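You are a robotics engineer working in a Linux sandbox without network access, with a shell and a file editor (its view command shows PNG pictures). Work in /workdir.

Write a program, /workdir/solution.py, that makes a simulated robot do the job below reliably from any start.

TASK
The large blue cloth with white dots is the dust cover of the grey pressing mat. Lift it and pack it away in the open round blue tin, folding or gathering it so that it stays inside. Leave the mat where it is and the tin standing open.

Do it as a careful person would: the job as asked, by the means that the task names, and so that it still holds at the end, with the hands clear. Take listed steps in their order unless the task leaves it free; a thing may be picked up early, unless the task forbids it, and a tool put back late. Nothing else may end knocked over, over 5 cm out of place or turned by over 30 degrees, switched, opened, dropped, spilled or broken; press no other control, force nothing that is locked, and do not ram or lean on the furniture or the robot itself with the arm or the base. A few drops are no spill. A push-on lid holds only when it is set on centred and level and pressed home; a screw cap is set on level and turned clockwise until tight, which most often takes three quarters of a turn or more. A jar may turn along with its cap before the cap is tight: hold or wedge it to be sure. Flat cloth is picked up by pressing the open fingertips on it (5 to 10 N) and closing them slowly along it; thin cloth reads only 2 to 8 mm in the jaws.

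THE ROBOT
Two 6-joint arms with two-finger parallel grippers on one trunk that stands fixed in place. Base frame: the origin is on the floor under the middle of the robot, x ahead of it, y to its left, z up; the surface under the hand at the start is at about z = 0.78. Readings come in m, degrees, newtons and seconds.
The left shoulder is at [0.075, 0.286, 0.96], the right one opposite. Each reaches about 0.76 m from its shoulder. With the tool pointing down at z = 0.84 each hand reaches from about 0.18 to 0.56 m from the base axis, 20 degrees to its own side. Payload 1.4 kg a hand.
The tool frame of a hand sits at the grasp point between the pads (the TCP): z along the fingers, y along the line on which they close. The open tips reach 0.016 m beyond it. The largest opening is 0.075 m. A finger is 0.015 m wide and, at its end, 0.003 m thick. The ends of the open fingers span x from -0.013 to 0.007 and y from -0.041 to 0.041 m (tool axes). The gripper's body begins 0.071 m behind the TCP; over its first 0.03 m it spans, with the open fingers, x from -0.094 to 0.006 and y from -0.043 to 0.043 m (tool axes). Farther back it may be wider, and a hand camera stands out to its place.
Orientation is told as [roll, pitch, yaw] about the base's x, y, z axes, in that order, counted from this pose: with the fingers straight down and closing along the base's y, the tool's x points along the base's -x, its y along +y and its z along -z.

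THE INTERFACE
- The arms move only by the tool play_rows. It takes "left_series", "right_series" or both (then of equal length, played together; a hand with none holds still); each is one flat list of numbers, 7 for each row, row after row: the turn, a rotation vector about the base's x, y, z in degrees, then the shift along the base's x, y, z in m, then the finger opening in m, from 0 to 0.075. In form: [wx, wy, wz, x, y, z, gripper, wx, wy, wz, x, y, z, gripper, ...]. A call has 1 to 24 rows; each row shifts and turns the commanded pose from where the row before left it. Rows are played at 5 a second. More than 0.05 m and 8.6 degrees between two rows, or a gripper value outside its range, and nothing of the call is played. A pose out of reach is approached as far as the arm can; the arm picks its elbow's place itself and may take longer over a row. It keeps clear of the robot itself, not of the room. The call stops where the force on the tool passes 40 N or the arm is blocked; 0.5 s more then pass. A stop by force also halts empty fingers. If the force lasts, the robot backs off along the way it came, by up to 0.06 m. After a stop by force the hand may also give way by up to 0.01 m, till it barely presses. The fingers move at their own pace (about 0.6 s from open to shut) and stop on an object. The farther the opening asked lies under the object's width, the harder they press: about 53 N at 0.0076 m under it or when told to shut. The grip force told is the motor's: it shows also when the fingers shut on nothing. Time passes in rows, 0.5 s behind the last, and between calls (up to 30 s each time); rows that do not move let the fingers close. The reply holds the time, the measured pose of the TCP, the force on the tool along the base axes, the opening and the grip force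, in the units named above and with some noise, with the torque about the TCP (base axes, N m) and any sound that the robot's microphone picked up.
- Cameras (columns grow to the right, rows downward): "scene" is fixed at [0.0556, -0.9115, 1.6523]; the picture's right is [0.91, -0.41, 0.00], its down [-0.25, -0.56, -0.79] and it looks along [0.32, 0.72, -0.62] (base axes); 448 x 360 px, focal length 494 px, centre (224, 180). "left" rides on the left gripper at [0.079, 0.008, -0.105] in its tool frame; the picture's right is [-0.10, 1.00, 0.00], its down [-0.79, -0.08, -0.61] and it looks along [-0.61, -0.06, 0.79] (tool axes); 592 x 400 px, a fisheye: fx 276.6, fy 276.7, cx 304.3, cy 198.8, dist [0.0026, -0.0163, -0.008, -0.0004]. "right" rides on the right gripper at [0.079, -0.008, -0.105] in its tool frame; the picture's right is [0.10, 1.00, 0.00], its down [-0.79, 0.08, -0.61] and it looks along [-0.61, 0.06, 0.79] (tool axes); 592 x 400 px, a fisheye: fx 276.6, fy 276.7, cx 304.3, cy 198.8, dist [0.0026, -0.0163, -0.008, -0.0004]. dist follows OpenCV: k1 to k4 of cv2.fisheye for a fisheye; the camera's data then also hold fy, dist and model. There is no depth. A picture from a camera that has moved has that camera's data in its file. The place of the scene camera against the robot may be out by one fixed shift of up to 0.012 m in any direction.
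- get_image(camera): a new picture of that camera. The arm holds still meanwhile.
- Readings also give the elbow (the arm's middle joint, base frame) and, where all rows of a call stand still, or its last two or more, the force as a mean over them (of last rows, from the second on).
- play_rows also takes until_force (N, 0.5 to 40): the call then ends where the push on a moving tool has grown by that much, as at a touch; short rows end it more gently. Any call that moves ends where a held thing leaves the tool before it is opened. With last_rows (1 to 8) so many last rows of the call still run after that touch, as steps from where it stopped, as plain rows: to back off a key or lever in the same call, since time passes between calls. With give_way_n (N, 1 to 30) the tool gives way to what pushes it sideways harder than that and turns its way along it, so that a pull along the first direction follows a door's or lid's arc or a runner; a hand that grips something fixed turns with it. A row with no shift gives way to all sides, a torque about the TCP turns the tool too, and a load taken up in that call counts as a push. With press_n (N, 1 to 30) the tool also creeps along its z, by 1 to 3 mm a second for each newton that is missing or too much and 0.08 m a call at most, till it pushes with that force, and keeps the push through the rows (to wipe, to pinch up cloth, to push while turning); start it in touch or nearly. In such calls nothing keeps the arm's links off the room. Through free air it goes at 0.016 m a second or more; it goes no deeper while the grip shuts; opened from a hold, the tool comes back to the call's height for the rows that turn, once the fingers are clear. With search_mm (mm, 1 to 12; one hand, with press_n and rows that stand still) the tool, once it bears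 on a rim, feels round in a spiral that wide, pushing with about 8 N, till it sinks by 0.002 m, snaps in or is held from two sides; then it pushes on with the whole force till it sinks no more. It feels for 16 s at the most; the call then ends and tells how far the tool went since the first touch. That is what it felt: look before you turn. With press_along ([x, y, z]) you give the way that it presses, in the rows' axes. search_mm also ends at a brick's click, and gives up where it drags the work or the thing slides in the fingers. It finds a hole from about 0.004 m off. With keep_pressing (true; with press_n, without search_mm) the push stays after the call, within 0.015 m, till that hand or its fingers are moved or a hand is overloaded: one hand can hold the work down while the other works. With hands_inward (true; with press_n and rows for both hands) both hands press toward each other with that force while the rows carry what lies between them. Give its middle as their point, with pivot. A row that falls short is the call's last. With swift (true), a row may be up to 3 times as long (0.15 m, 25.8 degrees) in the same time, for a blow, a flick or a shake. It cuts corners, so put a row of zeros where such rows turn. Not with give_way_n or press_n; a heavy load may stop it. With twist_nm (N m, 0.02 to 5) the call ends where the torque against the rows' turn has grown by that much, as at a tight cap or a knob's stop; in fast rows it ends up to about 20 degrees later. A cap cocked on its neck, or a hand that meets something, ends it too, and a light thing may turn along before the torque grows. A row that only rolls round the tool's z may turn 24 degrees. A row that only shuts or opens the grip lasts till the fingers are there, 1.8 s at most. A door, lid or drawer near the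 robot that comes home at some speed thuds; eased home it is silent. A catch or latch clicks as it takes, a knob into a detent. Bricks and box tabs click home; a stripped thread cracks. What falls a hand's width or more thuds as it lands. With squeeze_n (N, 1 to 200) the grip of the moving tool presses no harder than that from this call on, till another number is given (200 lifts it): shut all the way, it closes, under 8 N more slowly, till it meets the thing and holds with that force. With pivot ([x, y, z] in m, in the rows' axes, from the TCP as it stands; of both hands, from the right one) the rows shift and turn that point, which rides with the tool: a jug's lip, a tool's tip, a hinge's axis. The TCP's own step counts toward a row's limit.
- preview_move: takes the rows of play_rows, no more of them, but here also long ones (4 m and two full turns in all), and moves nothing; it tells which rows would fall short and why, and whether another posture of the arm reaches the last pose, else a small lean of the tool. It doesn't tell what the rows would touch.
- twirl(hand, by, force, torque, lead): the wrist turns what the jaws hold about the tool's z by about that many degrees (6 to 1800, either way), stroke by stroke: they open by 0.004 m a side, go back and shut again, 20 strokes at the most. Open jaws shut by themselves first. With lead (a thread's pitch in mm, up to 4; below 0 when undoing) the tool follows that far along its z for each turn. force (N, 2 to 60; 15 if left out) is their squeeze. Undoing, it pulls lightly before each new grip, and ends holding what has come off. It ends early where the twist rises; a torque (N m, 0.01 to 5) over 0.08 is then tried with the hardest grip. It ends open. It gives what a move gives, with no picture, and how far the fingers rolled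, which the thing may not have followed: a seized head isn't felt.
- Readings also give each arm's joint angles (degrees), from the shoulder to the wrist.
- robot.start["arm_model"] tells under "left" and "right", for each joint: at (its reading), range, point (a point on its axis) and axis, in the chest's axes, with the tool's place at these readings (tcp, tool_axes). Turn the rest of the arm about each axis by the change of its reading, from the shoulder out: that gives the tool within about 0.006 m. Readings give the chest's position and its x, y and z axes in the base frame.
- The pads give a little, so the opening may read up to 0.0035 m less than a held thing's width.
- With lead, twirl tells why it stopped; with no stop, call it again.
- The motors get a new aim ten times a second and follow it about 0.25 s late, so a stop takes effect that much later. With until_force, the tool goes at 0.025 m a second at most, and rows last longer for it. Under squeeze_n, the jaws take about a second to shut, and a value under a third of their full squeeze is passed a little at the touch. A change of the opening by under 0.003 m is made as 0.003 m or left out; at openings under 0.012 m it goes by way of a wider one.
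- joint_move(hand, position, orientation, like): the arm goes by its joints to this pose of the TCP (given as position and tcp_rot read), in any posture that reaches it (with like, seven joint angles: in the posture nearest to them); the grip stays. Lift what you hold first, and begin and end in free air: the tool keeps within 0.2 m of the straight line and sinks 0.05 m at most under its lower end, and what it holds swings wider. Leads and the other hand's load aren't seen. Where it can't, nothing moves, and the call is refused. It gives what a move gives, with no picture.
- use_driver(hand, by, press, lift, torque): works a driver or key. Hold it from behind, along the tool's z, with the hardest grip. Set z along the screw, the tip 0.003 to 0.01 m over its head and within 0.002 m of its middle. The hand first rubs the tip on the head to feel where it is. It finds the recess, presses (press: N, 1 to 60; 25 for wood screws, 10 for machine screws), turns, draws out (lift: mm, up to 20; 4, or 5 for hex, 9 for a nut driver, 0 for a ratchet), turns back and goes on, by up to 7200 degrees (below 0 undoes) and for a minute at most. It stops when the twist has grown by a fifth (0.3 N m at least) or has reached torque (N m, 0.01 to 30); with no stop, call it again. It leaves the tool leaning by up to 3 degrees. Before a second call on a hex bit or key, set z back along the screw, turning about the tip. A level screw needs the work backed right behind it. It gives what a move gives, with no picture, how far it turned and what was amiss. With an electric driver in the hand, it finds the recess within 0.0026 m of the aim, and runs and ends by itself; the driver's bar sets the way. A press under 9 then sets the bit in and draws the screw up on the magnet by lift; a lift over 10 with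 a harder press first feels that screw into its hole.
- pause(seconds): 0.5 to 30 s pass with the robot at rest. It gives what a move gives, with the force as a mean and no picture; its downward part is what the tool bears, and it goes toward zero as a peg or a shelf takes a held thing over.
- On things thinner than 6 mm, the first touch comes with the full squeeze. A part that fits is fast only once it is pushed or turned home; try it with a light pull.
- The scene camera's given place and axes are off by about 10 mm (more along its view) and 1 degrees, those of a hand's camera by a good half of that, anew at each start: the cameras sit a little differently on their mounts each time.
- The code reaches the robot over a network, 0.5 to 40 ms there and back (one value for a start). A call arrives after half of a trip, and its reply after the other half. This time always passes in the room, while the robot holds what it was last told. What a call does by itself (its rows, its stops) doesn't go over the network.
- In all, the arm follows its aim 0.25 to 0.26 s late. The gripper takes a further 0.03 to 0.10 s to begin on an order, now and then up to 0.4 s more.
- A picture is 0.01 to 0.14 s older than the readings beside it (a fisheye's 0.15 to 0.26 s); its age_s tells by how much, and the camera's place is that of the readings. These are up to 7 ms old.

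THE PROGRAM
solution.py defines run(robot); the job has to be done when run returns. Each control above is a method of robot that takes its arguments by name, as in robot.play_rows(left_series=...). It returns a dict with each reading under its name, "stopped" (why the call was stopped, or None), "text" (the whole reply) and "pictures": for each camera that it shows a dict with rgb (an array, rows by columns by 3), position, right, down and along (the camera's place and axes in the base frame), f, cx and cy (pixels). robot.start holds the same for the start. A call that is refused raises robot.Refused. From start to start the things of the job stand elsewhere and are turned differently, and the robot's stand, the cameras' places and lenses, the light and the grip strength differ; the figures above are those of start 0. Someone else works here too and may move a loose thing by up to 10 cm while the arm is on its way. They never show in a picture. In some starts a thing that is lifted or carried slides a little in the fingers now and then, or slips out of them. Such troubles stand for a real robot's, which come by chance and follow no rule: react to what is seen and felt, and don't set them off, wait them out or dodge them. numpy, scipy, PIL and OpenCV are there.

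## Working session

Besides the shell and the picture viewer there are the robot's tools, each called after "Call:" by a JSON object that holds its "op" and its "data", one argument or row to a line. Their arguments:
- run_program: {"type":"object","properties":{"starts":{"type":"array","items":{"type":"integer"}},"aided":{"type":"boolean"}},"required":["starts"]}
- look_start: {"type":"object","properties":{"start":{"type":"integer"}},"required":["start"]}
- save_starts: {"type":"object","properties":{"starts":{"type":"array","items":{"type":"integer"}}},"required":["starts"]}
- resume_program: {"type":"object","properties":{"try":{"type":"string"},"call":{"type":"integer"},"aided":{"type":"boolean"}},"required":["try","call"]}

Start 0 reads:
t: 0.0
left_position: [0.2613, 0.0698, 1.0213]
left_tcp_rot: [0.3, 0.8, -0.3]
left_contact_force: [-0.8, -0.1, 0.0]
left_ft_torque: [0.01, 0.02, -0.03]
left_opening: 0.075
left_finger_force: 0.0
left_joint angles: [43.1, 15.8, 0.0, 77.2, 87.8, 89.7, 42.8]
left_elbow: [0.1272, 0.2368, 1.214]
right_position: [0.2758, -0.1882, 1.021]
right_tcp_rot: [-0.2, -0.1, 0.3]
right_contact_force: [1.1, -0.8, 0.2]
right_ft_torque: [-0.01, 0.01, 0.01]
right_opening: 0.075
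right_finger_force: 0.1
right_joint angles: [23.5, 2.9, 0.0, 92.2, 84.8, 90.2, 23.1]
right_elbow: [0.091, -0.287, 1.2241]
chest position: [-0.0001, -0.0002, 0.9601]
chest axes: [[1.0, -0.0002, 0.0], [0.0002, 1.0, 0.0], [0.0, 0.0, 1.0]]
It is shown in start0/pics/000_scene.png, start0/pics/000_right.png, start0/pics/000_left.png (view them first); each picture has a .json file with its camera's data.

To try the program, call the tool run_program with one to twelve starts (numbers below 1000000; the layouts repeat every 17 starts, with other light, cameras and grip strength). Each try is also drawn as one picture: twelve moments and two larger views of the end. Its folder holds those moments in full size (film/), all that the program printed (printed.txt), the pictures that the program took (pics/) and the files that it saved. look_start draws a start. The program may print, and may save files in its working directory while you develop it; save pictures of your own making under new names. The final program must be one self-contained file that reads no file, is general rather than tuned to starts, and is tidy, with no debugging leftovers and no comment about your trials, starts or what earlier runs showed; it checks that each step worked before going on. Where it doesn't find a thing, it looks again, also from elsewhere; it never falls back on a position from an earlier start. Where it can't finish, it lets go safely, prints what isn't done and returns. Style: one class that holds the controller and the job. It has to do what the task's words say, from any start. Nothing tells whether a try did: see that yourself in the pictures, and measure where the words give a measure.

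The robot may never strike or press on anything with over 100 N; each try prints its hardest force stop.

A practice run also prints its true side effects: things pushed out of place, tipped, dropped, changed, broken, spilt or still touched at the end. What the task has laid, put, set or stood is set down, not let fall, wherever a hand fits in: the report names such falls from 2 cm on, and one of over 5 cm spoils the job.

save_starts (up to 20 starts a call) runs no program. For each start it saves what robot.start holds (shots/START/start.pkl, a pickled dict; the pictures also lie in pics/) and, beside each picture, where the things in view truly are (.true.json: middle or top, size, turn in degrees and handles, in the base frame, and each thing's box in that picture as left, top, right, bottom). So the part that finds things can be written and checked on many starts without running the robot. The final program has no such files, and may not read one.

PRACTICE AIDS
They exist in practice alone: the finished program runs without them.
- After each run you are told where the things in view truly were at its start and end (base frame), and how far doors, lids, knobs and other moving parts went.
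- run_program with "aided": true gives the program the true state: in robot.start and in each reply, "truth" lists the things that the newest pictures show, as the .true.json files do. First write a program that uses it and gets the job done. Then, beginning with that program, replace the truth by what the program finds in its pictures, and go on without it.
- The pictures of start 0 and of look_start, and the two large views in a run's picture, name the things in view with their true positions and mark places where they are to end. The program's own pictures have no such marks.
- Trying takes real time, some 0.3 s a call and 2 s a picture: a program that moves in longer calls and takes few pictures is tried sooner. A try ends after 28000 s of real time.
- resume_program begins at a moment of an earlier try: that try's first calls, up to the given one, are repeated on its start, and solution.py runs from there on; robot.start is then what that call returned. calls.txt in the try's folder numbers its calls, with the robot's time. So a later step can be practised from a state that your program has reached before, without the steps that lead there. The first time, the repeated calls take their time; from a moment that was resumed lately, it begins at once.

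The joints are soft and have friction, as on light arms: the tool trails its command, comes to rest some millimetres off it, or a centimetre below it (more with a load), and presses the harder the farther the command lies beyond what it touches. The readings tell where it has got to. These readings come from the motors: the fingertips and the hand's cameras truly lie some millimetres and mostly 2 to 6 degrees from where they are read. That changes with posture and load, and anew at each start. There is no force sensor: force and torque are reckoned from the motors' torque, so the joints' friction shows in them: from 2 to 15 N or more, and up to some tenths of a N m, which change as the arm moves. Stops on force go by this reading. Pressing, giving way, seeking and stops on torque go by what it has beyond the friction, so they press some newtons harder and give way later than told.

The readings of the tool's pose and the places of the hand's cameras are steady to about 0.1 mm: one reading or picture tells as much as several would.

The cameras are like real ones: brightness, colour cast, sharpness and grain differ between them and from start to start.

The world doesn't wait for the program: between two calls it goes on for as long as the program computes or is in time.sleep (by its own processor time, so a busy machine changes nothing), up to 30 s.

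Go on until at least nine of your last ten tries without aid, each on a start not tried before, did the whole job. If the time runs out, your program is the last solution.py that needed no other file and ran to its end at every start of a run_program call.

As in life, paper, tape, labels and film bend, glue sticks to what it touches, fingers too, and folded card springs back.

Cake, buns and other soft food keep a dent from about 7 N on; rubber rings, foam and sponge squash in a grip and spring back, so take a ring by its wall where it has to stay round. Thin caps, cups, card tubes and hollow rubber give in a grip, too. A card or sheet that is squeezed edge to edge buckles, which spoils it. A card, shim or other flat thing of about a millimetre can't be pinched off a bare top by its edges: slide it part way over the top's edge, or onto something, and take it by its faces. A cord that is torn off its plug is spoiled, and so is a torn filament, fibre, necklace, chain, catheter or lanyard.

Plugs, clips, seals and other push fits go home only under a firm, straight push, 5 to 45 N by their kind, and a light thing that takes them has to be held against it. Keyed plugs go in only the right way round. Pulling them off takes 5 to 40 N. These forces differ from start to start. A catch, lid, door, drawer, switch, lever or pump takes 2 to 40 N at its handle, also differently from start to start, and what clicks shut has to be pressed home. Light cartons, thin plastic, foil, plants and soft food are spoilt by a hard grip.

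```bash
cd /workdir; ls -laR . | head -50; cat start0/pics/*.json; nproc; free -g; python3 -c "import cv2, numpy, scipy; print(cv2.__version__, numpy.__version__, scipy.__version__)"
```

```text
.:
total 16
drwxr-xr-x  4 agent agent 4096 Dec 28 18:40 .
drwxr-xr-x 22 root  root  4096 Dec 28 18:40 ..
drwxr-xr-x  2 agent agent 4096 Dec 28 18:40 pics
drwxr-xr-x  3 agent agent 4096 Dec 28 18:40 start0

./pics:
total 8
drwxr-xr-x 2 agent agent 4096 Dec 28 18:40 .
drwxr-xr-x 4 agent agent 4096 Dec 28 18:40 ..

./start0:
total 12
drwxr-xr-x 3 agent agent 4096 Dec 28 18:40 .
drwxr-xr-x 4 agent agent 4096 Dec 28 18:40 ..
drwxr-xr-x 2 agent agent 4096 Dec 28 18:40 pics

./start0/pics:
total 880
drwxr-xr-x 2 agent agent   4096 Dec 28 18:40 .
drwxr-xr-x 3 agent agent   4096 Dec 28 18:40 ..
-rw-r--r-- 1 agent agent    275 Jan  1  1970 000_left.json
-rw-r--r-- 1 agent agent 333325 Jan  1  1970 000_left.png
-rw-r--r-- 1 agent agent    274 Jan  1  1970 000_right.json
-rw-r--r-- 1 agent agent 299533 Jan  1  1970 000_right.png
-rw-r--r-- 1 agent agent    199 Jan  1  1970 000_scene.json
-rw-r--r-- 1 agent agent 241629 Jan  1  1970 000_scene.png
{"position": [0.1843, 0.0772, 1.1271], "right": [0.1028, 0.9947, 0.004], "down": [0.7947, -0.0845, 0.6012], "along": [0.5983, -0.0587, -0.7992], "f": 276.6, "cx": 304.3, "cy": 198.8, "fy": 276.7, "dist": [0.0026, -0.0163, -0.008, -0.0004], "model": "fisheye", "age_s": 0.195}{"position": [0.1965, -0.1954, 1.1248], "right": [-0.103, 0.9947, -0.0043], "down": [0.7857, 0.084, 0.613], "along": [0.6101, 0.0598, -0.7901], "f": 276.6, "cx": 304.3, "cy": 198.8, "fy": 276.7, "dist": [0.0026, -0.0163, -0.008, -0.0004], "model": "fisheye", "age_s": 0.199}{"position": [0.0556, -0.9115, 1.6523], "right": [0.9117, -0.4109, 0.0], "down": [-0.2545, -0.5646, -0.7851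], "along": [0.3226, 0.7158, -0.6193], "f": 494.5, "cx": 224.0, "cy": 180.0, "age_s": 0.071}2
               total        used        free      shared  buff/cache   available
Mem:               3           0           3           0           0           3
Swap:              0           0           0
4.12.0 2.3.5 1.16.1
```

View /workdir/start0/pics/000_scene.png

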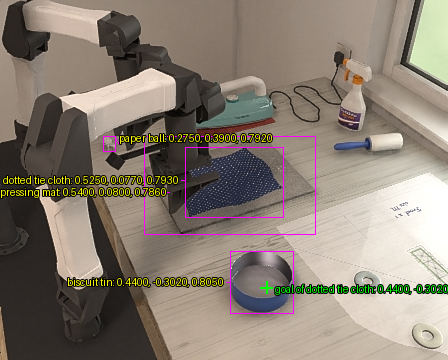

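View /workdir/start0/pics/000_right.png

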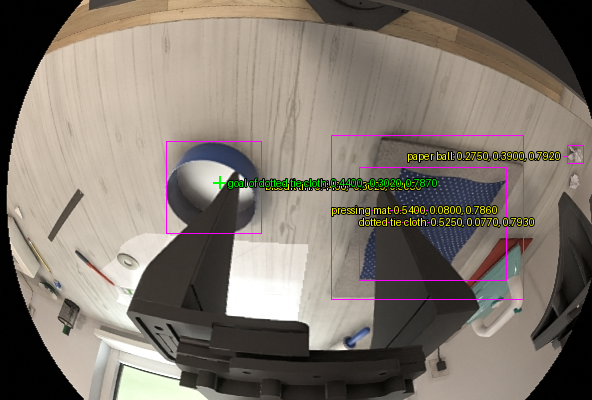

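View /workdir/start0/pics/000_left.png

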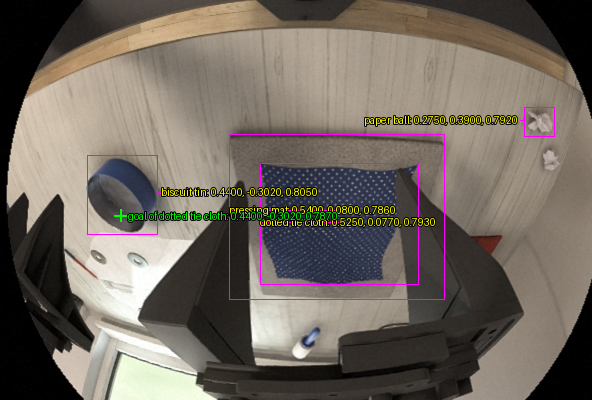

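Call:
{"op": "save_starts", "data": {
  "starts": [0,1,2,3,4,5,6,7,8,9,10,11,12,13,14,15,16]
}}

```text
shots/0: start.pkl, pics/000_scene.true.json, pics/000_right.true.json, pics/000_left.true.json
shots/1: start.pkl, pics/000_scene.true.json, pics/000_right.true.json, pics/000_left.true.json
shots/2: start.pkl, pics/000_scene.true.json, pics/000_right.true.json, pics/000_left.true.json
shots/3: start.pkl, pics/000_scene.true.json, pics/000_right.true.json, pics/000_left.true.json
shots/4: start.pkl, pics/000_scene.true.json, pics/000_right.true.json, pics/000_left.true.json
shots/5: start.pkl, pics/000_scene.true.json, pics/000_right.true.json, pics/000_left.true.json
shots/6: start.pkl, pics/000_scene.true.json, pics/000_right.true.json, pics/000_left.true.json
shots/7: start.pkl, pics/000_scene.true.json, pics/000_right.true.json, pics/000_left.true.json
shots/8: start.pkl, pics/000_scene.true.json, pics/000_right.true.json, pics/000_left.true.json
shots/9: start.pkl, pics/000_scene.true.json, pics/000_right.true.json, pics/000_left.true.json
shots/10: start.pkl, pics/000_scene.true.json, pics/000_right.true.json, pics/000_left.true.json
shots/11: start.pkl, pics/000_scene.true.json, pics/000_right.true.json, pics/000_left.true.json
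shots/12: start.pkl, pics/000_scene.true.json, pics/000_right.true.json, pics/000_left.true.json
shots/13: start.pkl, pics/000_scene.true.json, pics/000_right.true.json, pics/000_left.true.json
shots/14: start.pkl, pics/000_scene.true.json, pics/000_right.true.json, pics/000_left.true.json
shots/15: start.pkl, pics/000_scene.true.json, pics/000_right.true.json, pics/000_left.true.json
shots/16: start.pkl, pics/000_scene.true.json, pics/000_right.true.json, pics/000_left.true.json
```

```bash
cd /workdir; ls shots/0 shots/0/pics; cat shots/0/pics/*.true.json; python3 -c "
import pickle
s=pickle.load(open('shots/0/start.pkl','rb'))
for k,v in s.items():
    if k=='pictures':
        for c,p in v.items(): print(c,{a:(b if a!='rgb' else b.shape) for a,b in p.items()})
    else: print(k,v)
"
```

```text
shots/0:
pics
start.pkl

shots/0/pics:
000_left.json
000_left.png
000_left.true.json
000_right.json
000_right.png
000_right.true.json
000_scene.json
000_scene.png
000_scene.true.json
{"time_s": 0.0, "things": [{"name": "dotted tie cloth", "centre": [0.525, 0.077, 0.793], "corners": [[0.659, -0.028, 0.793], [0.656, 0.194, 0.796], [0.375, 0.194, 0.793], [0.379, -0.029, 0.793]], "top_z": 0.796, "own_corners": [[0.375, 0.194, 0.793], [0.379, -0.029, 0.793], [0.659, -0.028, 0.793], [0.656, 0.194, 0.796]], "lies_open": 1.0, "box": [260, 163, 418, 284]}, {"name": "biscuit tin", "centre": [0.44, -0.302, 0.805], "size": [0.136, 0.136, 0.05], "yaw": 94.0, "tilt": 0, "foot_top_z": [0.78, 0.83], "box": [87, 155, 157, 234]}, {"name": "pressing mat", "centre": [0.54, 0.08, 0.786], "size": [0.3, 0.4, 0.012], "yaw": -90.0, "tilt": 0, "foot_top_z": [0.78, 0.792], "box": [229, 134, 444, 299]}, {"name": "paper ball", "centre": [0.275, 0.39, 0.792], "size": [0.042, 0.038, 0.035], "yaw": -38.0,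 "tilt": 38, "foot_top_z": [0.763, 0.821], "box": [524, 107, 554, 136]}]}{"time_s": 0.0, "things": [{"name": "dotted tie cloth", "centre": [0.525, 0.077, 0.793], "corners": [[0.659, -0.028, 0.793], [0.656, 0.194, 0.796], [0.375, 0.194, 0.793], [0.379, -0.029, 0.793]], "top_z": 0.796, "own_corners": [[0.375, 0.194, 0.793], [0.379, -0.029, 0.793], [0.659, -0.028, 0.793], [0.656, 0.194, 0.796]], "lies_open": 1.0, "box": [359, 167, 506, 280]}, {"name": "biscuit tin", "centre": [0.44, -0.302, 0.805], "size": [0.136, 0.136, 0.05], "yaw": 94.0, "tilt": 0, "foot_top_z": [0.78, 0.83], "box": [166, 141, 261, 233]}, {"name": "pressing mat", "centre": [0.54, 0.08, 0.786], "size": [0.3, 0.4, 0.012], "yaw": -90.0, "tilt": 0, "foot_top_z": [0.78, 0.792], "box": [331, 135, 523, 299]}, {"name": "paper ball", "centre": [0.275, 0.39, 0.792], "size": [0.042, 0.038, 0.035], "yaw": -38.0, "tilt": 38, "foot_top_z": [0.763, 0.821], "box": [567, 145, 583, 163]}]}{"time_s": 0.0, "things": [{"name": "dotted tie cloth", "centre": [0.525, 0.077, 0.793], "corners": [[0.659, -0.028, 0.793], [0.656, 0.194, 0.796], [0.375, 0.194, 0.793], [0.379, -0.029, 0.793]], "top_z": 0.796, "own_corners": [[0.375, 0.194, 0.793], [0.379, -0.029, 0.793], [0.659, -0.028, 0.793], [0.656, 0.194, 0.796]], "lies_open": 1.0, "box": [185, 147, 283, 217]}, {"name": "biscuit tin", "centre": [0.44, -0.302, 0.805], "size": [0.136, 0.136, 0.05], "yaw": 94.0, "tilt": 0, "foot_top_z": [0.78, 0.83], "box": [230, 251, 293, 313]}, {"name": "pressing mat", "centre": [0.54, 0.08, 0.786], "size": [0.3, 0.4, 0.012], "yaw": -90.0, "tilt": 0, "foot_top_z": [0.78, 0.792], "box": [144, 136, 315, 234]}, {"name": "paper ball", "centre": [0.275, 0.39, 0.792], "size": [0.042, 0.038, 0.035], "yaw": -38.0, "tilt": 38, "foot_top_z": [0.763, 0.821],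 "box": [103, 136, 115, 151]}]}stopped None
text t: 0.0
left_position: [0.2613, 0.0698, 1.0213]
left_tcp_rot: [0.3, 0.8, -0.3]
left_contact_force: [-0.8, -0.1, 0.0]
left_ft_torque: [0.01, 0.02, -0.03]
left_opening: 0.075
left_finger_force: 0.0
left_joint angles: [43.1, 15.8, 0.0, 77.2, 87.8, 89.7, 42.8]
left_elbow: [0.1272, 0.2368, 1.214]
right_position: [0.2758, -0.1882, 1.021]
right_tcp_rot: [-0.2, -0.1, 0.3]
right_contact_force: [1.1, -0.8, 0.2]
right_ft_torque: [-0.01, 0.01, 0.01]
right_opening: 0.075
right_finger_force: 0.1
right_joint angles: [23.5, 2.9, 0.0, 92.2, 84.8, 90.2, 23.1]
right_elbow: [0.091, -0.287, 1.2241]
chest position: [-0.0001, -0.0002, 0.9601]
chest axes: [[1.0, -0.0002, 0.0], [0.0002, 1.0, 0.0], [0.0, 0.0, 1.0]]
t 0.0
left_position [0.2613, 0.0698, 1.0213]
left_tcp_rot [0.3, 0.8, -0.3]
left_contact_force [-0.8, -0.1, 0.0]
left_ft_torque [0.01, 0.02, -0.03]
left_opening 0.075
left_finger_force 0.0
left_joint angles [43.1, 15.8, 0.0, 77.2, 87.8, 89.7, 42.8]
left_elbow [0.1272, 0.2368, 1.214]
right_position [0.2758, -0.1882, 1.021]
right_tcp_rot [-0.2, -0.1, 0.3]
right_contact_force [1.1, -0.8, 0.2]
right_ft_torque [-0.01, 0.01, 0.01]
right_opening 0.075
right_finger_force 0.1
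right_joint angles [23.5, 2.9, 0.0, 92.2, 84.8, 90.2, 23.1]
right_elbow [0.091, -0.287, 1.2241]
chest position [-0.0001, -0.0002, 0.9601]
chest axes [[1.0, -0.0002, 0.0], [0.0002, 1.0, 0.0], [0.0, 0.0, 1.0]]
scene {'position': array([ 0.0556, -0.9115,  1.6523]), 'right': array([ 0.9117, -0.4109,  0.    ]), 'down': array([-0.2545, -0.5646, -0.7851]), 'along': array([ 0.3226,  0.7158, -0.6193]), 'f': 494.5, 'cx': 224.0, 'cy': 180.0, 'age_s': 0.071, 'rgb': (360, 448, 3)}
right {'position': array([ 0.1965, -0.1954,  1.1248]), 'right': array([-0.103 ,  0.9947, -0.0043]), 'down': array([0.7857, 0.084 , 0.613 ]), 'along': array([ 0.6101,  0.0598, -0.7901]), 'f': 276.6, 'cx': 304.3, 'cy': 198.8, 'fy': 276.7, 'dist': array([ 0.0026, -0.0163, -0.008 , -0.0004]), 'model': 'fisheye', 'age_s': 0.199, 'rgb': (400, 592, 3)}
left {'position': array([0.1843, 0.0772, 1.1271]), 'right': array([0.1028, 0.9947, 0.004 ]), 'down': array([ 0.7947, -0.0845,  0.6012]), 'along': array([ 0.5983, -0.0587, -0.7992]), 'f': 276.6, 'cx': 304.3, 'cy': 198.8, 'fy': 276.7, 'dist': array([ 0.0026, -0.0163, -0.008 , -0.0004]), 'model': 'fisheye', 'age_s': 0.195, 'rgb': (400, 592, 3)}
arm_model {'left': {'at': [43.05, 15.81, 0.0, 77.22, 87.75, 89.71, 42.76], 'range': [[-148.0, 173.0], [-88.0, 118.0], [0.0, 0.0], [2.0, 175.0], [-88.0, 88.0], [2.0, 178.0], [-118.0, 118.0]], 'point': [[0.06, 0.3, -0.0409], [0.0746, 0.2863, 0.0], [0.0746, 0.2863, 0.0], [0.1272, 0.2372, 0.254], [0.3083, 0.068, 0.301], [0.3364, 0.0418, 0.2264], [0.3071, 0.0689, 0.1917]], 'axis': [[0.0, 0.0, -1.0], [0.6827, 0.7307, 0.0], [0.0, 0.0, 0.0], [0.6827, 0.7307, 0.0], [0.6827, 0.7307, 0.0], [0.7307, -0.6826, -0.0137], [0.0135, -0.0057, 0.9999]], 'slides': [False, False, False, False, False, False, False], 'tcp': [0.2613, 0.0699, 0.0613], 'tool_axes':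 [[-0.9999, 0.0051, 0.0135], [0.0051, 1.0, 0.0056], [-0.0135, 0.0057, -0.9999]]}, 'right': {'at': [23.47, 2.95, 0.0, 92.22, 84.83, 90.25, 23.14], 'range': [[-148.0, 173.0], [-88.0, 118.0], [0.0, 0.0], [2.0, 175.0], [-88.0, 88.0], [2.0, 178.0], [-118.0, 118.0]], 'point': [[0.06, -0.3, -0.0409], [0.0783, -0.292, 0.0], [0.0783, -0.292, 0.0], [0.0908, -0.2866, 0.2637], [0.3196, -0.1873, 0.3014], [0.3558, -0.1716, 0.2274], [0.3196, -0.1874, 0.1921]], 'axis': [[0.0, 0.0, 1.0], [-0.3982, 0.9173, 0.0], [0.0, 0.0, 0.0], [-0.3982, 0.9173, 0.0], [-0.3982, 0.9173, 0.0], [-0.9173, -0.3982, -0.0001], [0.0018, -0.0039, -1.0]], 'slides': [False, False, False, False, False, False, False], 'tcp': [0.2759, -0.1882, 0.061], 'tool_axes': [[-1.0, -0.0057, -0.0018], [-0.0057, 1.0, -0.004], [0.0018, -0.0039, -1.0]]}}
```

```bash
cd /workdir; mkdir -p dev; cat > dev/mont.py <<'E'
import pickle, numpy as np, cv2, json
for cam,n in (('scene',9),('left',6),('right',6)):
    ims=[]
    for i in range(17):
        s=pickle.load(open(f'shots/{i}/start.pkl','rb'))
        im=np.ascontiguousarray(s['pictures'][cam]['rgb'][:,:,::-1]).copy()
        cv2.putText(im,str(i),(5,25),0,0.8,(0,255,255),2)
        ims.append(im)
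    while len(ims)%n: ims.append(np.zeros_like(ims[0]))
    for k in range(0,len(ims),n):
        g=ims[k:k+n]
        cv2.imwrite(f'dev/m_{cam}_{k//n}.png',np.vstack([np.hstack(g[j:j+3]) for j in range(0,n,3)]))
for i in range(17):
    d={}
    for cam in ('scene','left','right'):
        t=json.load(open(f'shots/{i}/pics/000_{cam}.true.json'))
        print(i,cam,type(t)) if i==0 else None
E
python3 dev/mont.py
```

```text
0 scene <class 'dict'>
0 left <class 'dict'>
0 right <class 'dict'>
```

View /workdir/dev/m_scene_0.png

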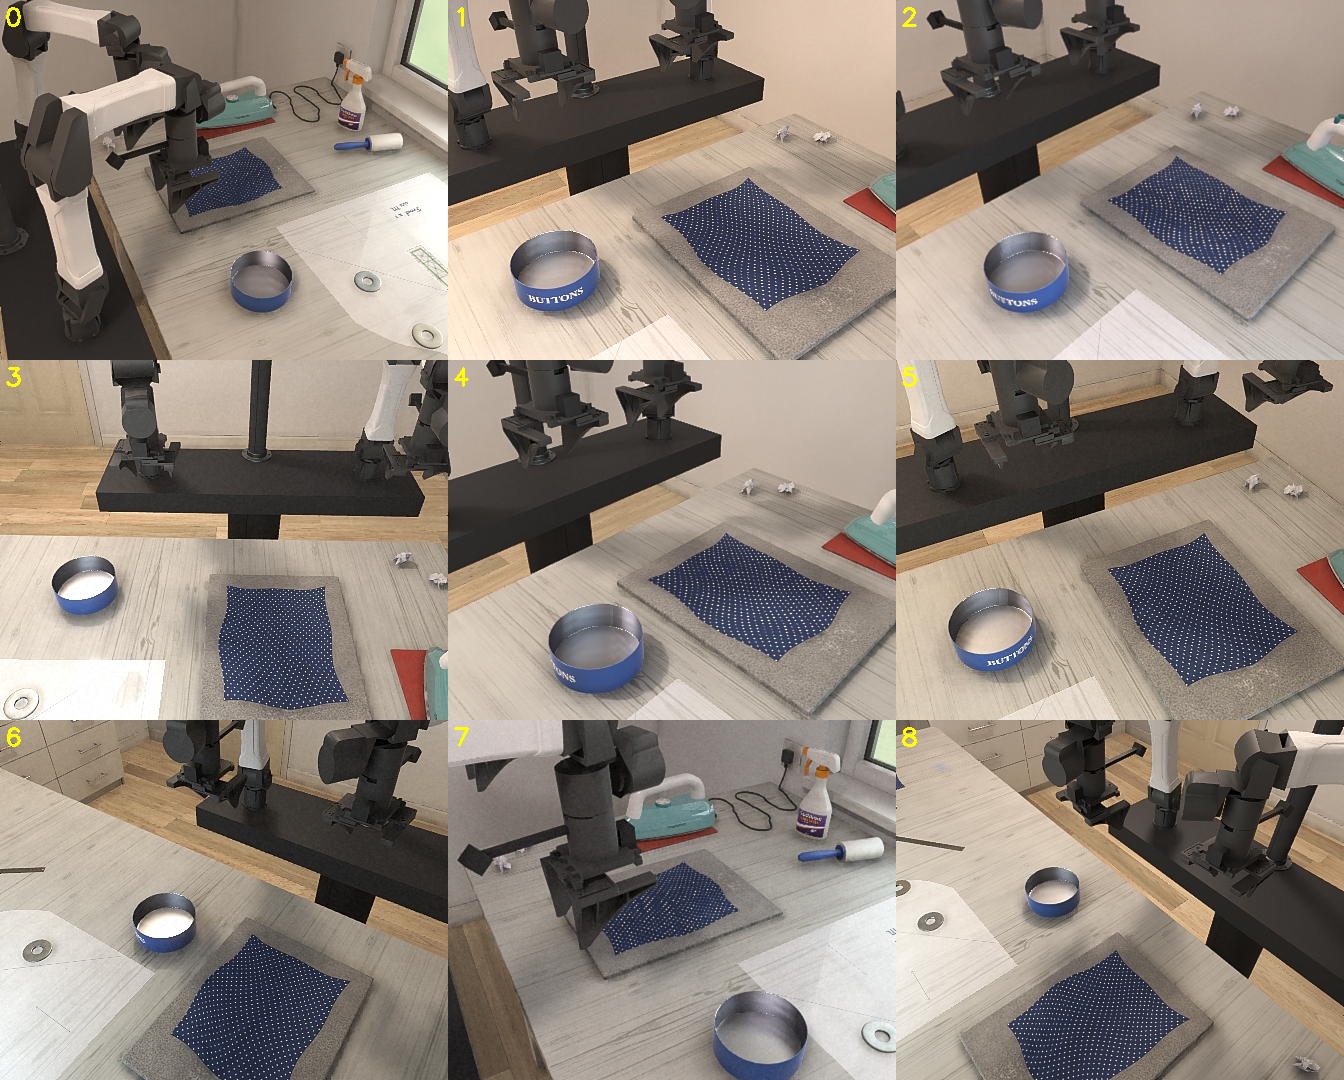

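View /workdir/dev/m_scene_1.png

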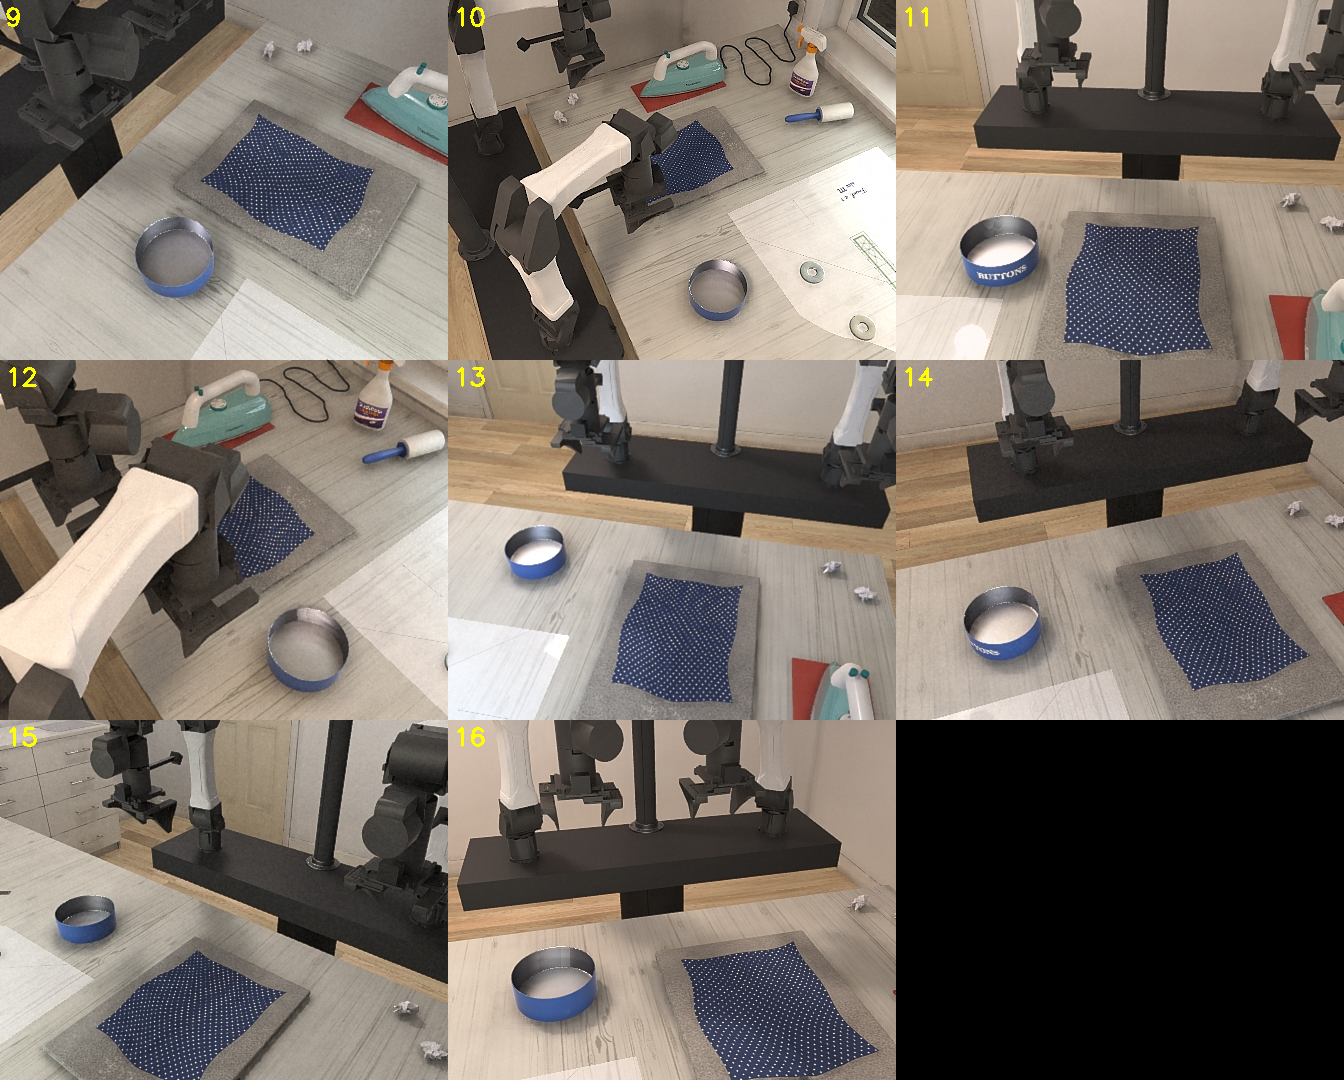

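```bash
cd /workdir; cat > dev/tr.py <<'E'
import json,pickle,numpy as np
for i in range(17):
    d={}
    for cam in ('scene','left','right'):
        for t in json.load(open(f'shots/{i}/pics/000_{cam}.true.json'))['things']:
            d[t['name']]=t
    s=pickle.load(open(f'shots/{i}/start.pkl','rb'))
    print(i,'L',s['left_position'],'R',s['right_position'],'cam',s['pictures']['scene']['position'])
    for n,t in d.items():
        if 'corners' in t:
            c=np.array(t['own_corners']); 
            print('   ',n,t['centre'],'sides',np.round(np.linalg.norm(c-np.roll(c,1,0),axis=1),3),'ang',round(np.degrees(np.arctan2(*(c[2]-c[1])[1::-1]))),t['top_z'],t['lies_open'])
        else: print('   ',n,t['centre'],t.get('size'),t.get('yaw'))
E
python3 dev/tr.py
```

```text
0 L [0.2613, 0.0698, 1.0213] R [0.2758, -0.1882, 1.021] cam [ 0.0556 -0.9115  1.6523]
    dotted tie cloth [0.525, 0.077, 0.793] sides [0.281 0.223 0.28  0.222] ang 0 0.796 1.0
    biscuit tin [0.44, -0.302, 0.805] [0.136, 0.136, 0.05] 94.0
    pressing mat [0.54, 0.08, 0.786] [0.3, 0.4, 0.012] -90.0
    paper ball [0.275, 0.39, 0.792] [0.042, 0.038, 0.035] -38.0
1 L [0.2674, 0.0652, 1.0216] R [0.3154, -0.2358, 1.021] cam [ 1.0319 -0.4604  1.361 ]
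    dotted tie cloth [0.574, 0.027, 0.793] sides [0.28  0.223 0.28  0.222] ang 0 0.796 1.0
    biscuit tin [0.457, -0.3, 0.805] [0.136, 0.136, 0.05] 66.0
    paper ball [0.396, 0.412, 0.789] [0.042, 0.038, 0.035] -83.0
    pressing mat [0.59, 0.03, 0.786] [0.3, 0.4, 0.012] -90.0
2 L [0.2557, 0.0927, 1.0214] R [0.2798, -0.1797, 1.0204] cam [ 0.964  -0.5214  1.3847]
    dotted tie cloth [0.575, 0.077, 0.793] sides [0.281 0.223 0.28  0.222] ang 0 0.796 1.0
    biscuit tin [0.479, -0.26, 0.805] [0.136, 0.136, 0.05] 31.0
    paper ball [0.325, 0.39, 0.792] [0.042, 0.038, 0.035] -38.0
    pressing mat [0.59, 0.08, 0.786] [0.3, 0.4, 0.012] -90.0
3 L [0.3063, 0.3, 1.0207] R [0.3119, -0.2406, 1.021] cam [ 1.1059 -0.0693  1.5081]
    dotted tie cloth [0.574, 0.027, 0.793] sides [0.28  0.223 0.28  0.222] ang 0 0.796 1.0
    biscuit tin [0.446, -0.392, 0.805] [0.136, 0.136, 0.05] -86.0
    paper ball [0.396, 0.412, 0.789] [0.042, 0.038, 0.035] -83.0
4 L [0.2606, 0.0776, 1.022] R [0.2894, -0.1647, 1.0211] cam [ 0.968  -0.5403  1.3304]
    dotted tie cloth [0.574, 0.027, 0.793] sides [0.28  0.223 0.28  0.222] ang 0 0.796 1.0
    biscuit tin [0.509, -0.251, 0.805] [0.136, 0.136, 0.05] -9.0
    paper ball [0.396, 0.412, 0.789] [0.042, 0.038, 0.035] -83.0
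    pressing mat [0.59, 0.03, 0.786] [0.3, 0.4, 0.012] -90.0
5 L [0.3068, 0.2998, 1.0203] R [0.2751, -0.1858, 1.0206] cam [ 0.9703 -0.3547  1.488 ]
    dotted tie cloth [0.524, 0.027, 0.793] sides [0.28  0.223 0.28  0.222] ang 0 0.796 1.0
    biscuit tin [0.428, -0.312, 0.805] [0.136, 0.136, 0.05] 103.0
    paper ball [0.346, 0.412, 0.789] [0.042, 0.038, 0.035] -83.0
    pressing mat [0.54, 0.03, 0.786] [0.3, 0.4, 0.012] -90.0
    iron heat dial [0.695, 0.32, 0.865] None None
    iron [0.68, 0.32, 0.862] [0.28, 0.115, 0.151] 0.0
    silicone iron rest [0.68, 0.32, 0.783] [0.14, 0.29, 0.006] -90.0
6 L [0.2667, 0.0629, 1.022] R [0.3136, -0.2391, 1.0213] cam [0.9231 0.2075 1.4497]
    dotted tie cloth [0.574, 0.027, 0.793] sides [0.28  0.223 0.28  0.222] ang 0 0.796 1.0
    biscuit tin [0.516, -0.251, 0.805] [0.136, 0.136, 0.05] 55.0
    paper ball [0.396, 0.412, 0.789] [0.042, 0.038, 0.035] -83.0
    pressing mat [0.59, 0.03, 0.786] [0.3, 0.4, 0.012] -90.0
7 L [0.3078, 0.3025, 1.0204] R [0.3154, -0.2358, 1.0212] cam [ 0.1771 -0.7252  1.3969]
    dotted tie cloth [0.574, 0.027, 0.793] sides [0.28  0.223 0.28  0.222] ang 0 0.796 1.0
    biscuit tin [0.539, -0.36, 0.805] [0.136, 0.136, 0.05] 79.0
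    paper ball [0.396, 0.412, 0.789] [0.042, 0.038, 0.035] -83.0
    pressing mat [0.59, 0.03, 0.786] [0.3, 0.4, 0.012] -90.0
8 L [0.2655, 0.0659, 1.0217] R [0.3142, -0.2394, 1.0214] cam [0.7634 0.3221 1.4879]
    dotted tie cloth [0.574, 0.027, 0.793] sides [0.28  0.223 0.28  0.222] ang 0 0.796 1.0
    biscuit tin [0.441, -0.316, 0.805] [0.136, 0.136, 0.05] 0.0
    paper ball [0.396, 0.412, 0.789] [0.042, 0.038, 0.035] -83.0
    pressing mat [0.59, 0.03, 0.786] [0.3, 0.4, 0.012] -90.0
9 L [0.2632, 0.0755, 1.0216] R [0.291, -0.1704, 1.0238] cam [ 0.7746 -0.4359  1.5489]
    dotted tie cloth [0.575, 0.077, 0.793] sides [0.281 0.223 0.28  0.222] ang 0 0.796 1.0
    biscuit tin [0.499, -0.192, 0.805] [0.136, 0.136, 0.05] -105.0
    paper ball [0.325, 0.39, 0.792] [0.042, 0.038, 0.035] -38.0
    pressing mat [0.59, 0.08, 0.786] [0.3, 0.4, 0.012] -90.0
10 L [0.3064, 0.2996, 1.0198] R [0.273, -0.1882, 1.0208] cam [ 0.1019 -0.7495  1.8697]
    dotted tie cloth [0.525, 0.077, 0.793] sides [0.281 0.223 0.28  0.222] ang 0 0.796 1.0
    biscuit tin [0.429, -0.336, 0.805] [0.136, 0.136, 0.05] -163.0
    paper ball [0.346, 0.462, 0.789] [0.042, 0.038, 0.035] -83.0
    pressing mat [0.54, 0.08, 0.786] [0.3, 0.4, 0.012] -90.0
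    iron heat dial [0.695, 0.37, 0.865] None None
    iron [0.68, 0.37, 0.862] [0.28, 0.115, 0.151] 0.0
    silicone iron rest [0.68, 0.37, 0.783] [0.14, 0.29, 0.006] -90.0
11 L [0.3064, 0.3003, 1.0205] R [0.2765, -0.186, 1.0211] cam [1.1712 0.0031 1.4082]
    dotted tie cloth [0.574, -0.023, 0.793] sides [0.28  0.223 0.28  0.222] ang 0 0.796 1.0
    biscuit tin [0.529, -0.27, 0.805] [0.136, 0.136, 0.05] 108.0
    paper ball [0.395, 0.362, 0.789] [0.042, 0.038, 0.035] -83.0
    pressing mat [0.59, -0.02, 0.786] [0.3, 0.4, 0.012] -90.0
12 L [0.2608, 0.0758, 1.0217] R [0.2961, -0.1511, 1.0211] cam [ 0.1863 -0.4158  1.5703]
    dotted tie cloth [0.575, 0.077, 0.793] sides [0.281 0.223 0.28  0.222] ang 0 0.796 1.0
    biscuit tin [0.51, -0.213, 0.805] [0.136, 0.136, 0.05] 158.0
    paper ball [0.325, 0.39, 0.792] [0.042, 0.038, 0.035] -38.0
    pressing mat [0.59, 0.08, 0.786] [0.3, 0.4, 0.012] -90.0
13 L [0.3059, 0.3003, 1.0215] R [0.2914, -0.2657, 1.0213] cam [1.0902 0.058  1.5082]
    dotted tie cloth [0.574, -0.023, 0.793] sides [0.28  0.223 0.28  0.222] ang 0 0.796 1.0
    biscuit tin [0.426, -0.399, 0.805] [0.136, 0.136, 0.05] 15.0
    paper ball [0.395, 0.362, 0.789] [0.042, 0.038, 0.035] -83.0
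14 L [0.306, 0.2978, 1.0209] R [0.2653, -0.291, 1.0207] cam [ 1.0945 -0.3622  1.523 ]
    dotted tie cloth [0.574, -0.022, 0.793] sides [0.28  0.223 0.28  0.221] ang 0 0.796 1.0
    biscuit tin [0.481, -0.411, 0.805] [0.136, 0.136, 0.05] 40.0
    paper ball [0.395, 0.362, 0.789] [0.042, 0.038, 0.035] -83.0
15 L [0.3068, 0.2999, 1.0216] R [0.2998, -0.2566, 1.0212] cam [0.9496 0.4325 1.396 ]
    dotted tie cloth [0.524, 0.027, 0.793] sides [0.28  0.223 0.28  0.222] ang 0 0.796 1.0
    biscuit tin [0.459, -0.356, 0.805] [0.136, 0.136, 0.05] -1.0
    paper ball [0.346, 0.412, 0.789] [0.042, 0.038, 0.035] -83.0
    iron heat dial [0.695, 0.32, 0.865] None None
    pressing mat [0.54, 0.03, 0.786] [0.3, 0.4, 0.012] -90.0
    iron [0.68, 0.32, 0.862] [0.28, 0.115, 0.151] 0.0
    silicone iron rest [0.68, 0.32, 0.783] [0.14, 0.29, 0.006] -90.0
16 L [0.2762, 0.051, 1.0225] R [0.2859, -0.1708, 1.0212] cam [ 1.1164 -0.1998  1.3455]
    dotted tie cloth [0.575, 0.077, 0.793] sides [0.281 0.223 0.28  0.222] ang 0 0.796 1.0
    biscuit tin [0.455, -0.251, 0.805] [0.136, 0.136, 0.05] -80.0
    pressing mat [0.59, 0.08, 0.786] [0.3, 0.4, 0.012] -90.0
    paper ball [0.325, 0.39, 0.792] [0.042, 0.038, 0.035] -38.0
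```

View /workdir/dev/m_right_0.png

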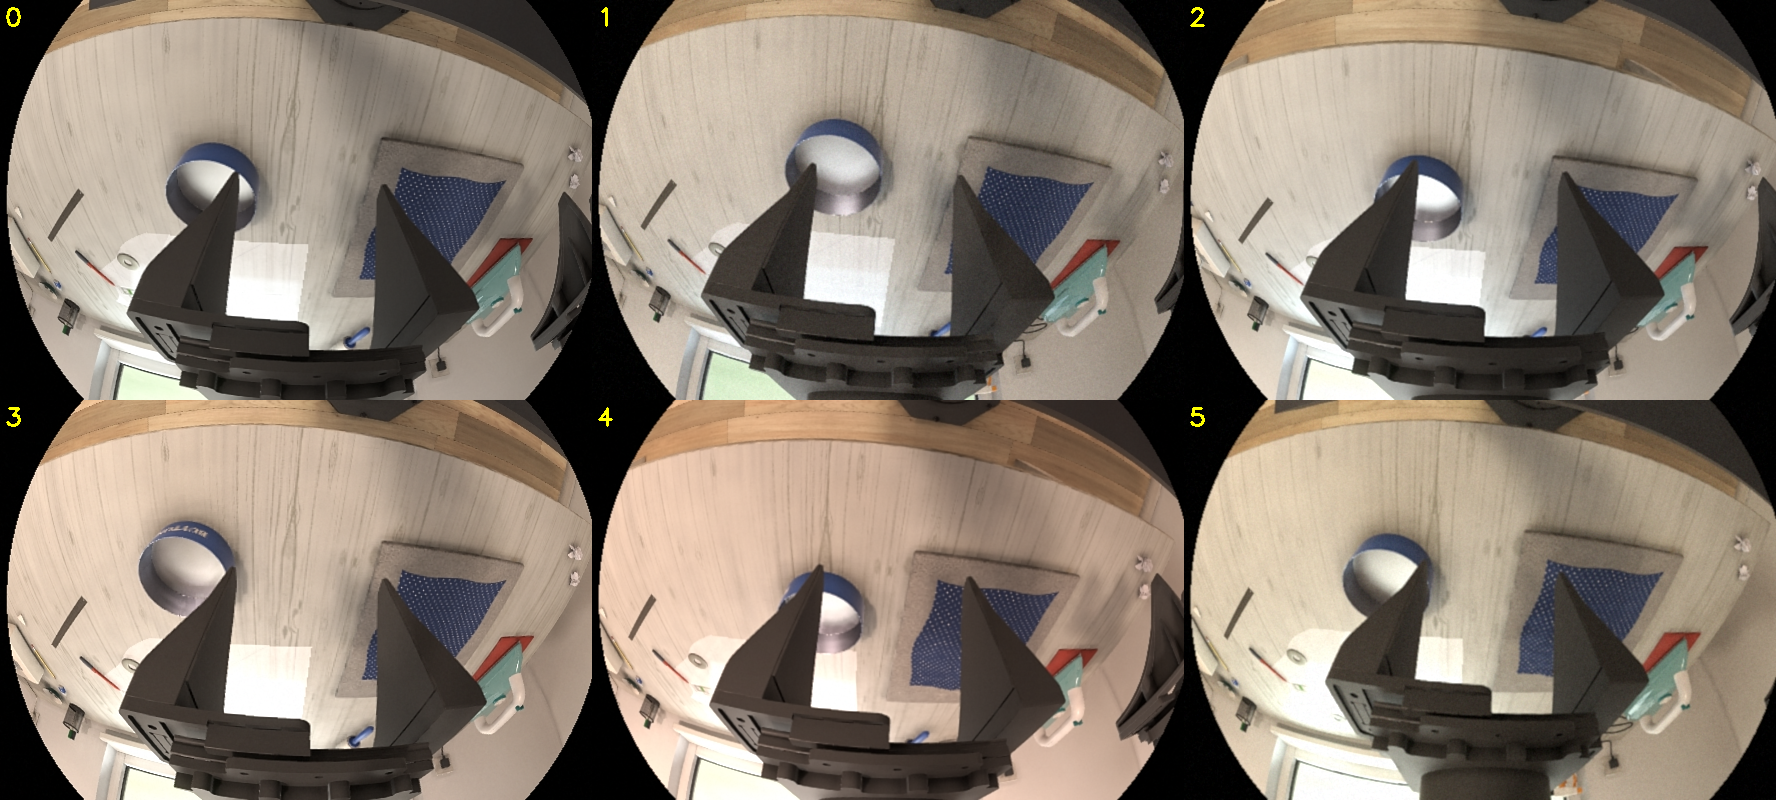

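```bash
cd /workdir; cat > dev/kin.py <<'E'
import numpy as np, pickle
from scipy.spatial.transform import Rotation as Rot
from scipy.optimize import least_squares
R0=np.diag([-1.,1,-1])
class Arm:
    def __init__(s,m,chest):
        s.at=np.array(m['at']);s.rng=np.array(m['range']);s.p=np.array(m['point'])+chest;s.a=np.array(m['axis'])
        s.tcp=np.array(m['tcp'])+chest;s.R=np.array(m['tool_axes']).T
    def fk(s,q):
        p=s.tcp.copy();R=s.R.copy()
        for j in range(6,-1,-1):
            if j==2: continue
            r=Rot.from_rotvec(s.a[j]*np.radians(q[j]-s.at[j])).as_matrix()
            p=r@(p-s.p[j])+s.p[j];R=r@R
        return p,R
    def ik(s,p,R):
        idx=[0,1,3,4,5,6]
        def f(x):
            q=np.zeros(7);q[idx]=x
            pp,RR=s.fk(q)
            return np.r_[pp-p,0.2*Rot.from_matrix(RR@R.T).as_rotvec()]
        r=least_squares(f,np.clip(s.at[idx],s.rng[idx,0]+1,s.rng[idx,1]-1),bounds=(s.rng[idx,0],s.rng[idx,1]),x_scale=50)
        return np.round(r.x),np.linalg.norm(r.fun)
def pose(az,tilt,roll=0):
    return (Rot.from_euler('z',az,degrees=True)*Rot.from_euler('y',-tilt,degrees=True)*Rot.from_euler('z',roll,degrees=True)).as_matrix()@R0
if __name__=='__main__':
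    s=pickle.load(open('shots/0/start.pkl','rb'))
    A=Arm(s['arm_model']['right'],np.array(s['chest position']))
    for z in (0.805,0.85,0.95,1.03,1.1):
      for roll in (0,90):
        out=[]
        for tilt in (0,10,20,30,35,40,50):
            ok=[r for r in np.arange(0.15,0.8,0.02) if A.ik(np.array([0.06+r,-0.3,z]),pose(0,tilt,roll))[1]<0.002]
            out.append(f'{tilt}:{min(ok):.2f}-{max(ok):.2f}' if ok else f'{tilt}:-')
        print(z,roll,*out)
E
time python3 dev/kin.py; python3 - <<'E'
import pickle
for i in range(17):
    s=pickle.load(open(f'/workdir/shots/{i}/start.pkl','rb'))
    print(i,s['chest position'],s['arm_model']['right']['point'][0],s['arm_model']['left']['point'][0], s['pictures']['right']['f'],s['pictures']['right']['cx'],s['pictures']['right']['cy'],s['pictures']['scene']['f'])
E
```

```text
0.805 0 0:0.15-0.47 10:0.15-0.51 20:0.15-0.57 30:0.15-0.61 35:0.17-0.63 40:0.21-0.65 50:0.27-0.69
0.805 90 0:0.15-0.53 10:0.15-0.57 20:0.15-0.61 30:0.21-0.65 35:0.23-0.67 40:0.25-0.69 50:0.29-0.71
0.85 0 0:0.15-0.47 10:0.15-0.51 20:0.15-0.55 30:0.15-0.59 35:0.15-0.61 40:0.15-0.63 50:0.21-0.67
0.85 90 0:0.15-0.51 10:0.15-0.55 20:0.15-0.59 30:0.15-0.63 35:0.15-0.65 40:0.19-0.67 50:0.27-0.71
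0.95 0 0:0.15-0.41 10:0.15-0.47 20:0.15-0.51 30:0.15-0.57 35:0.15-0.59 40:0.15-0.61 50:0.15-0.65
0.95 90 0:0.15-0.45 10:0.15-0.51 20:0.15-0.57 30:0.15-0.61 35:0.15-0.63 40:0.15-0.65 50:0.15-0.69
1.03 0 0:0.17-0.27 10:0.15-0.39 20:0.15-0.47 30:0.15-0.51 35:0.15-0.55 40:0.15-0.57 50:0.15-0.61
1.03 90 0:0.21-0.33 10:0.15-0.45 20:0.15-0.51 30:0.15-0.57 35:0.15-0.59 40:0.15-0.61 50:0.15-0.67
1.1 0 0:- 10:- 20:0.19-0.37 30:0.15-0.45 35:0.15-0.49 40:0.15-0.51 50:0.15-0.57
1.1 90 0:- 10:- 20:0.19-0.43 30:0.15-0.51 35:0.15-0.55 40:0.15-0.57 50:0.15-0.61
0 [-0.0001, -0.0002, 0.9601] [0.06, -0.3, -0.0409] [0.06, 0.3, -0.0409] 276.6 304.3 198.8 494.5
1 [0.0001, 0.0, 0.9599] [0.06, -0.3, -0.0409] [0.06, 0.3, -0.0409] 276.6 304.3 198.8 494.5
2 [0.0001, 0.0001, 0.9599] [0.06, -0.3, -0.0409] [0.06, 0.3, -0.0409] 276.6 304.3 198.8 473.7
3 [-0.0001, 0.0001, 0.96] [0.06, -0.3, -0.0409] [0.06, 0.3, -0.0409] 276.6 304.3 198.8 434.6
4 [-0.0, -0.0, 0.9602] [0.06, -0.3, -0.0409] [0.06, 0.3, -0.0409] 276.6 304.3 198.8 494.5
5 [0.0, -0.0, 0.9599] [0.06, -0.3, -0.0409] [0.06, 0.3, -0.0409] 276.6 304.3 198.8 494.5
6 [0.0002, -0.0, 0.9603] [0.06, -0.3, -0.0409] [0.06, 0.3, -0.0409] 276.6 304.3 198.8 393.9
7 [0.0001, -0.0001, 0.96] [0.06, -0.3, -0.0409] [0.06, 0.3, -0.0409] 276.6 304.3 198.8 494.5
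8 [0.0002, -0.0, 0.96] [0.06, -0.3, -0.0409] [0.06, 0.3, -0.0409] 276.6 304.3 198.8 380.4
9 [0.0, 0.0, 0.96] [0.06, -0.3, -0.0409] [0.06, 0.3, -0.0409] 276.6 304.3 198.8 460.4
10 [0.0001, 0.0002, 0.9599] [0.06, -0.3, -0.0409] [0.06, 0.3, -0.0409] 276.6 304.3 198.8 494.5
11 [-0.0001, 0.0001, 0.9599] [0.06, -0.3, -0.0409] [0.06, 0.3, -0.0409] 276.6 304.3 198.8 468.8
12 [-0.0, 0.0, 0.9599] [0.06, -0.3, -0.0409] [0.06, 0.3, -0.0409] 276.6 304.3 198.8 480.8
13 [-0.0001, 0.0, 0.9599] [0.06, -0.3, -0.0409] [0.06, 0.3, -0.0409] 276.6 304.3 198.8 416.3
14 [-0.0001, -0.0, 0.9599] [0.06, -0.3, -0.0409] [0.06, 0.3, -0.0409] 276.6 304.3 198.8 494.5
15 [0.0, 0.0, 0.9599] [0.06, -0.3, -0.0409] [0.06, 0.3, -0.0409] 276.6 304.3 198.8 448.6
16 [-0.0001, 0.0001, 0.96] [0.06, -0.3, -0.0409] [0.06, 0.3, -0.0409] 276.6 304.3 198.8 494.5
real	0m52.197s
user	0m51.834s
sys	0m0.332s
```

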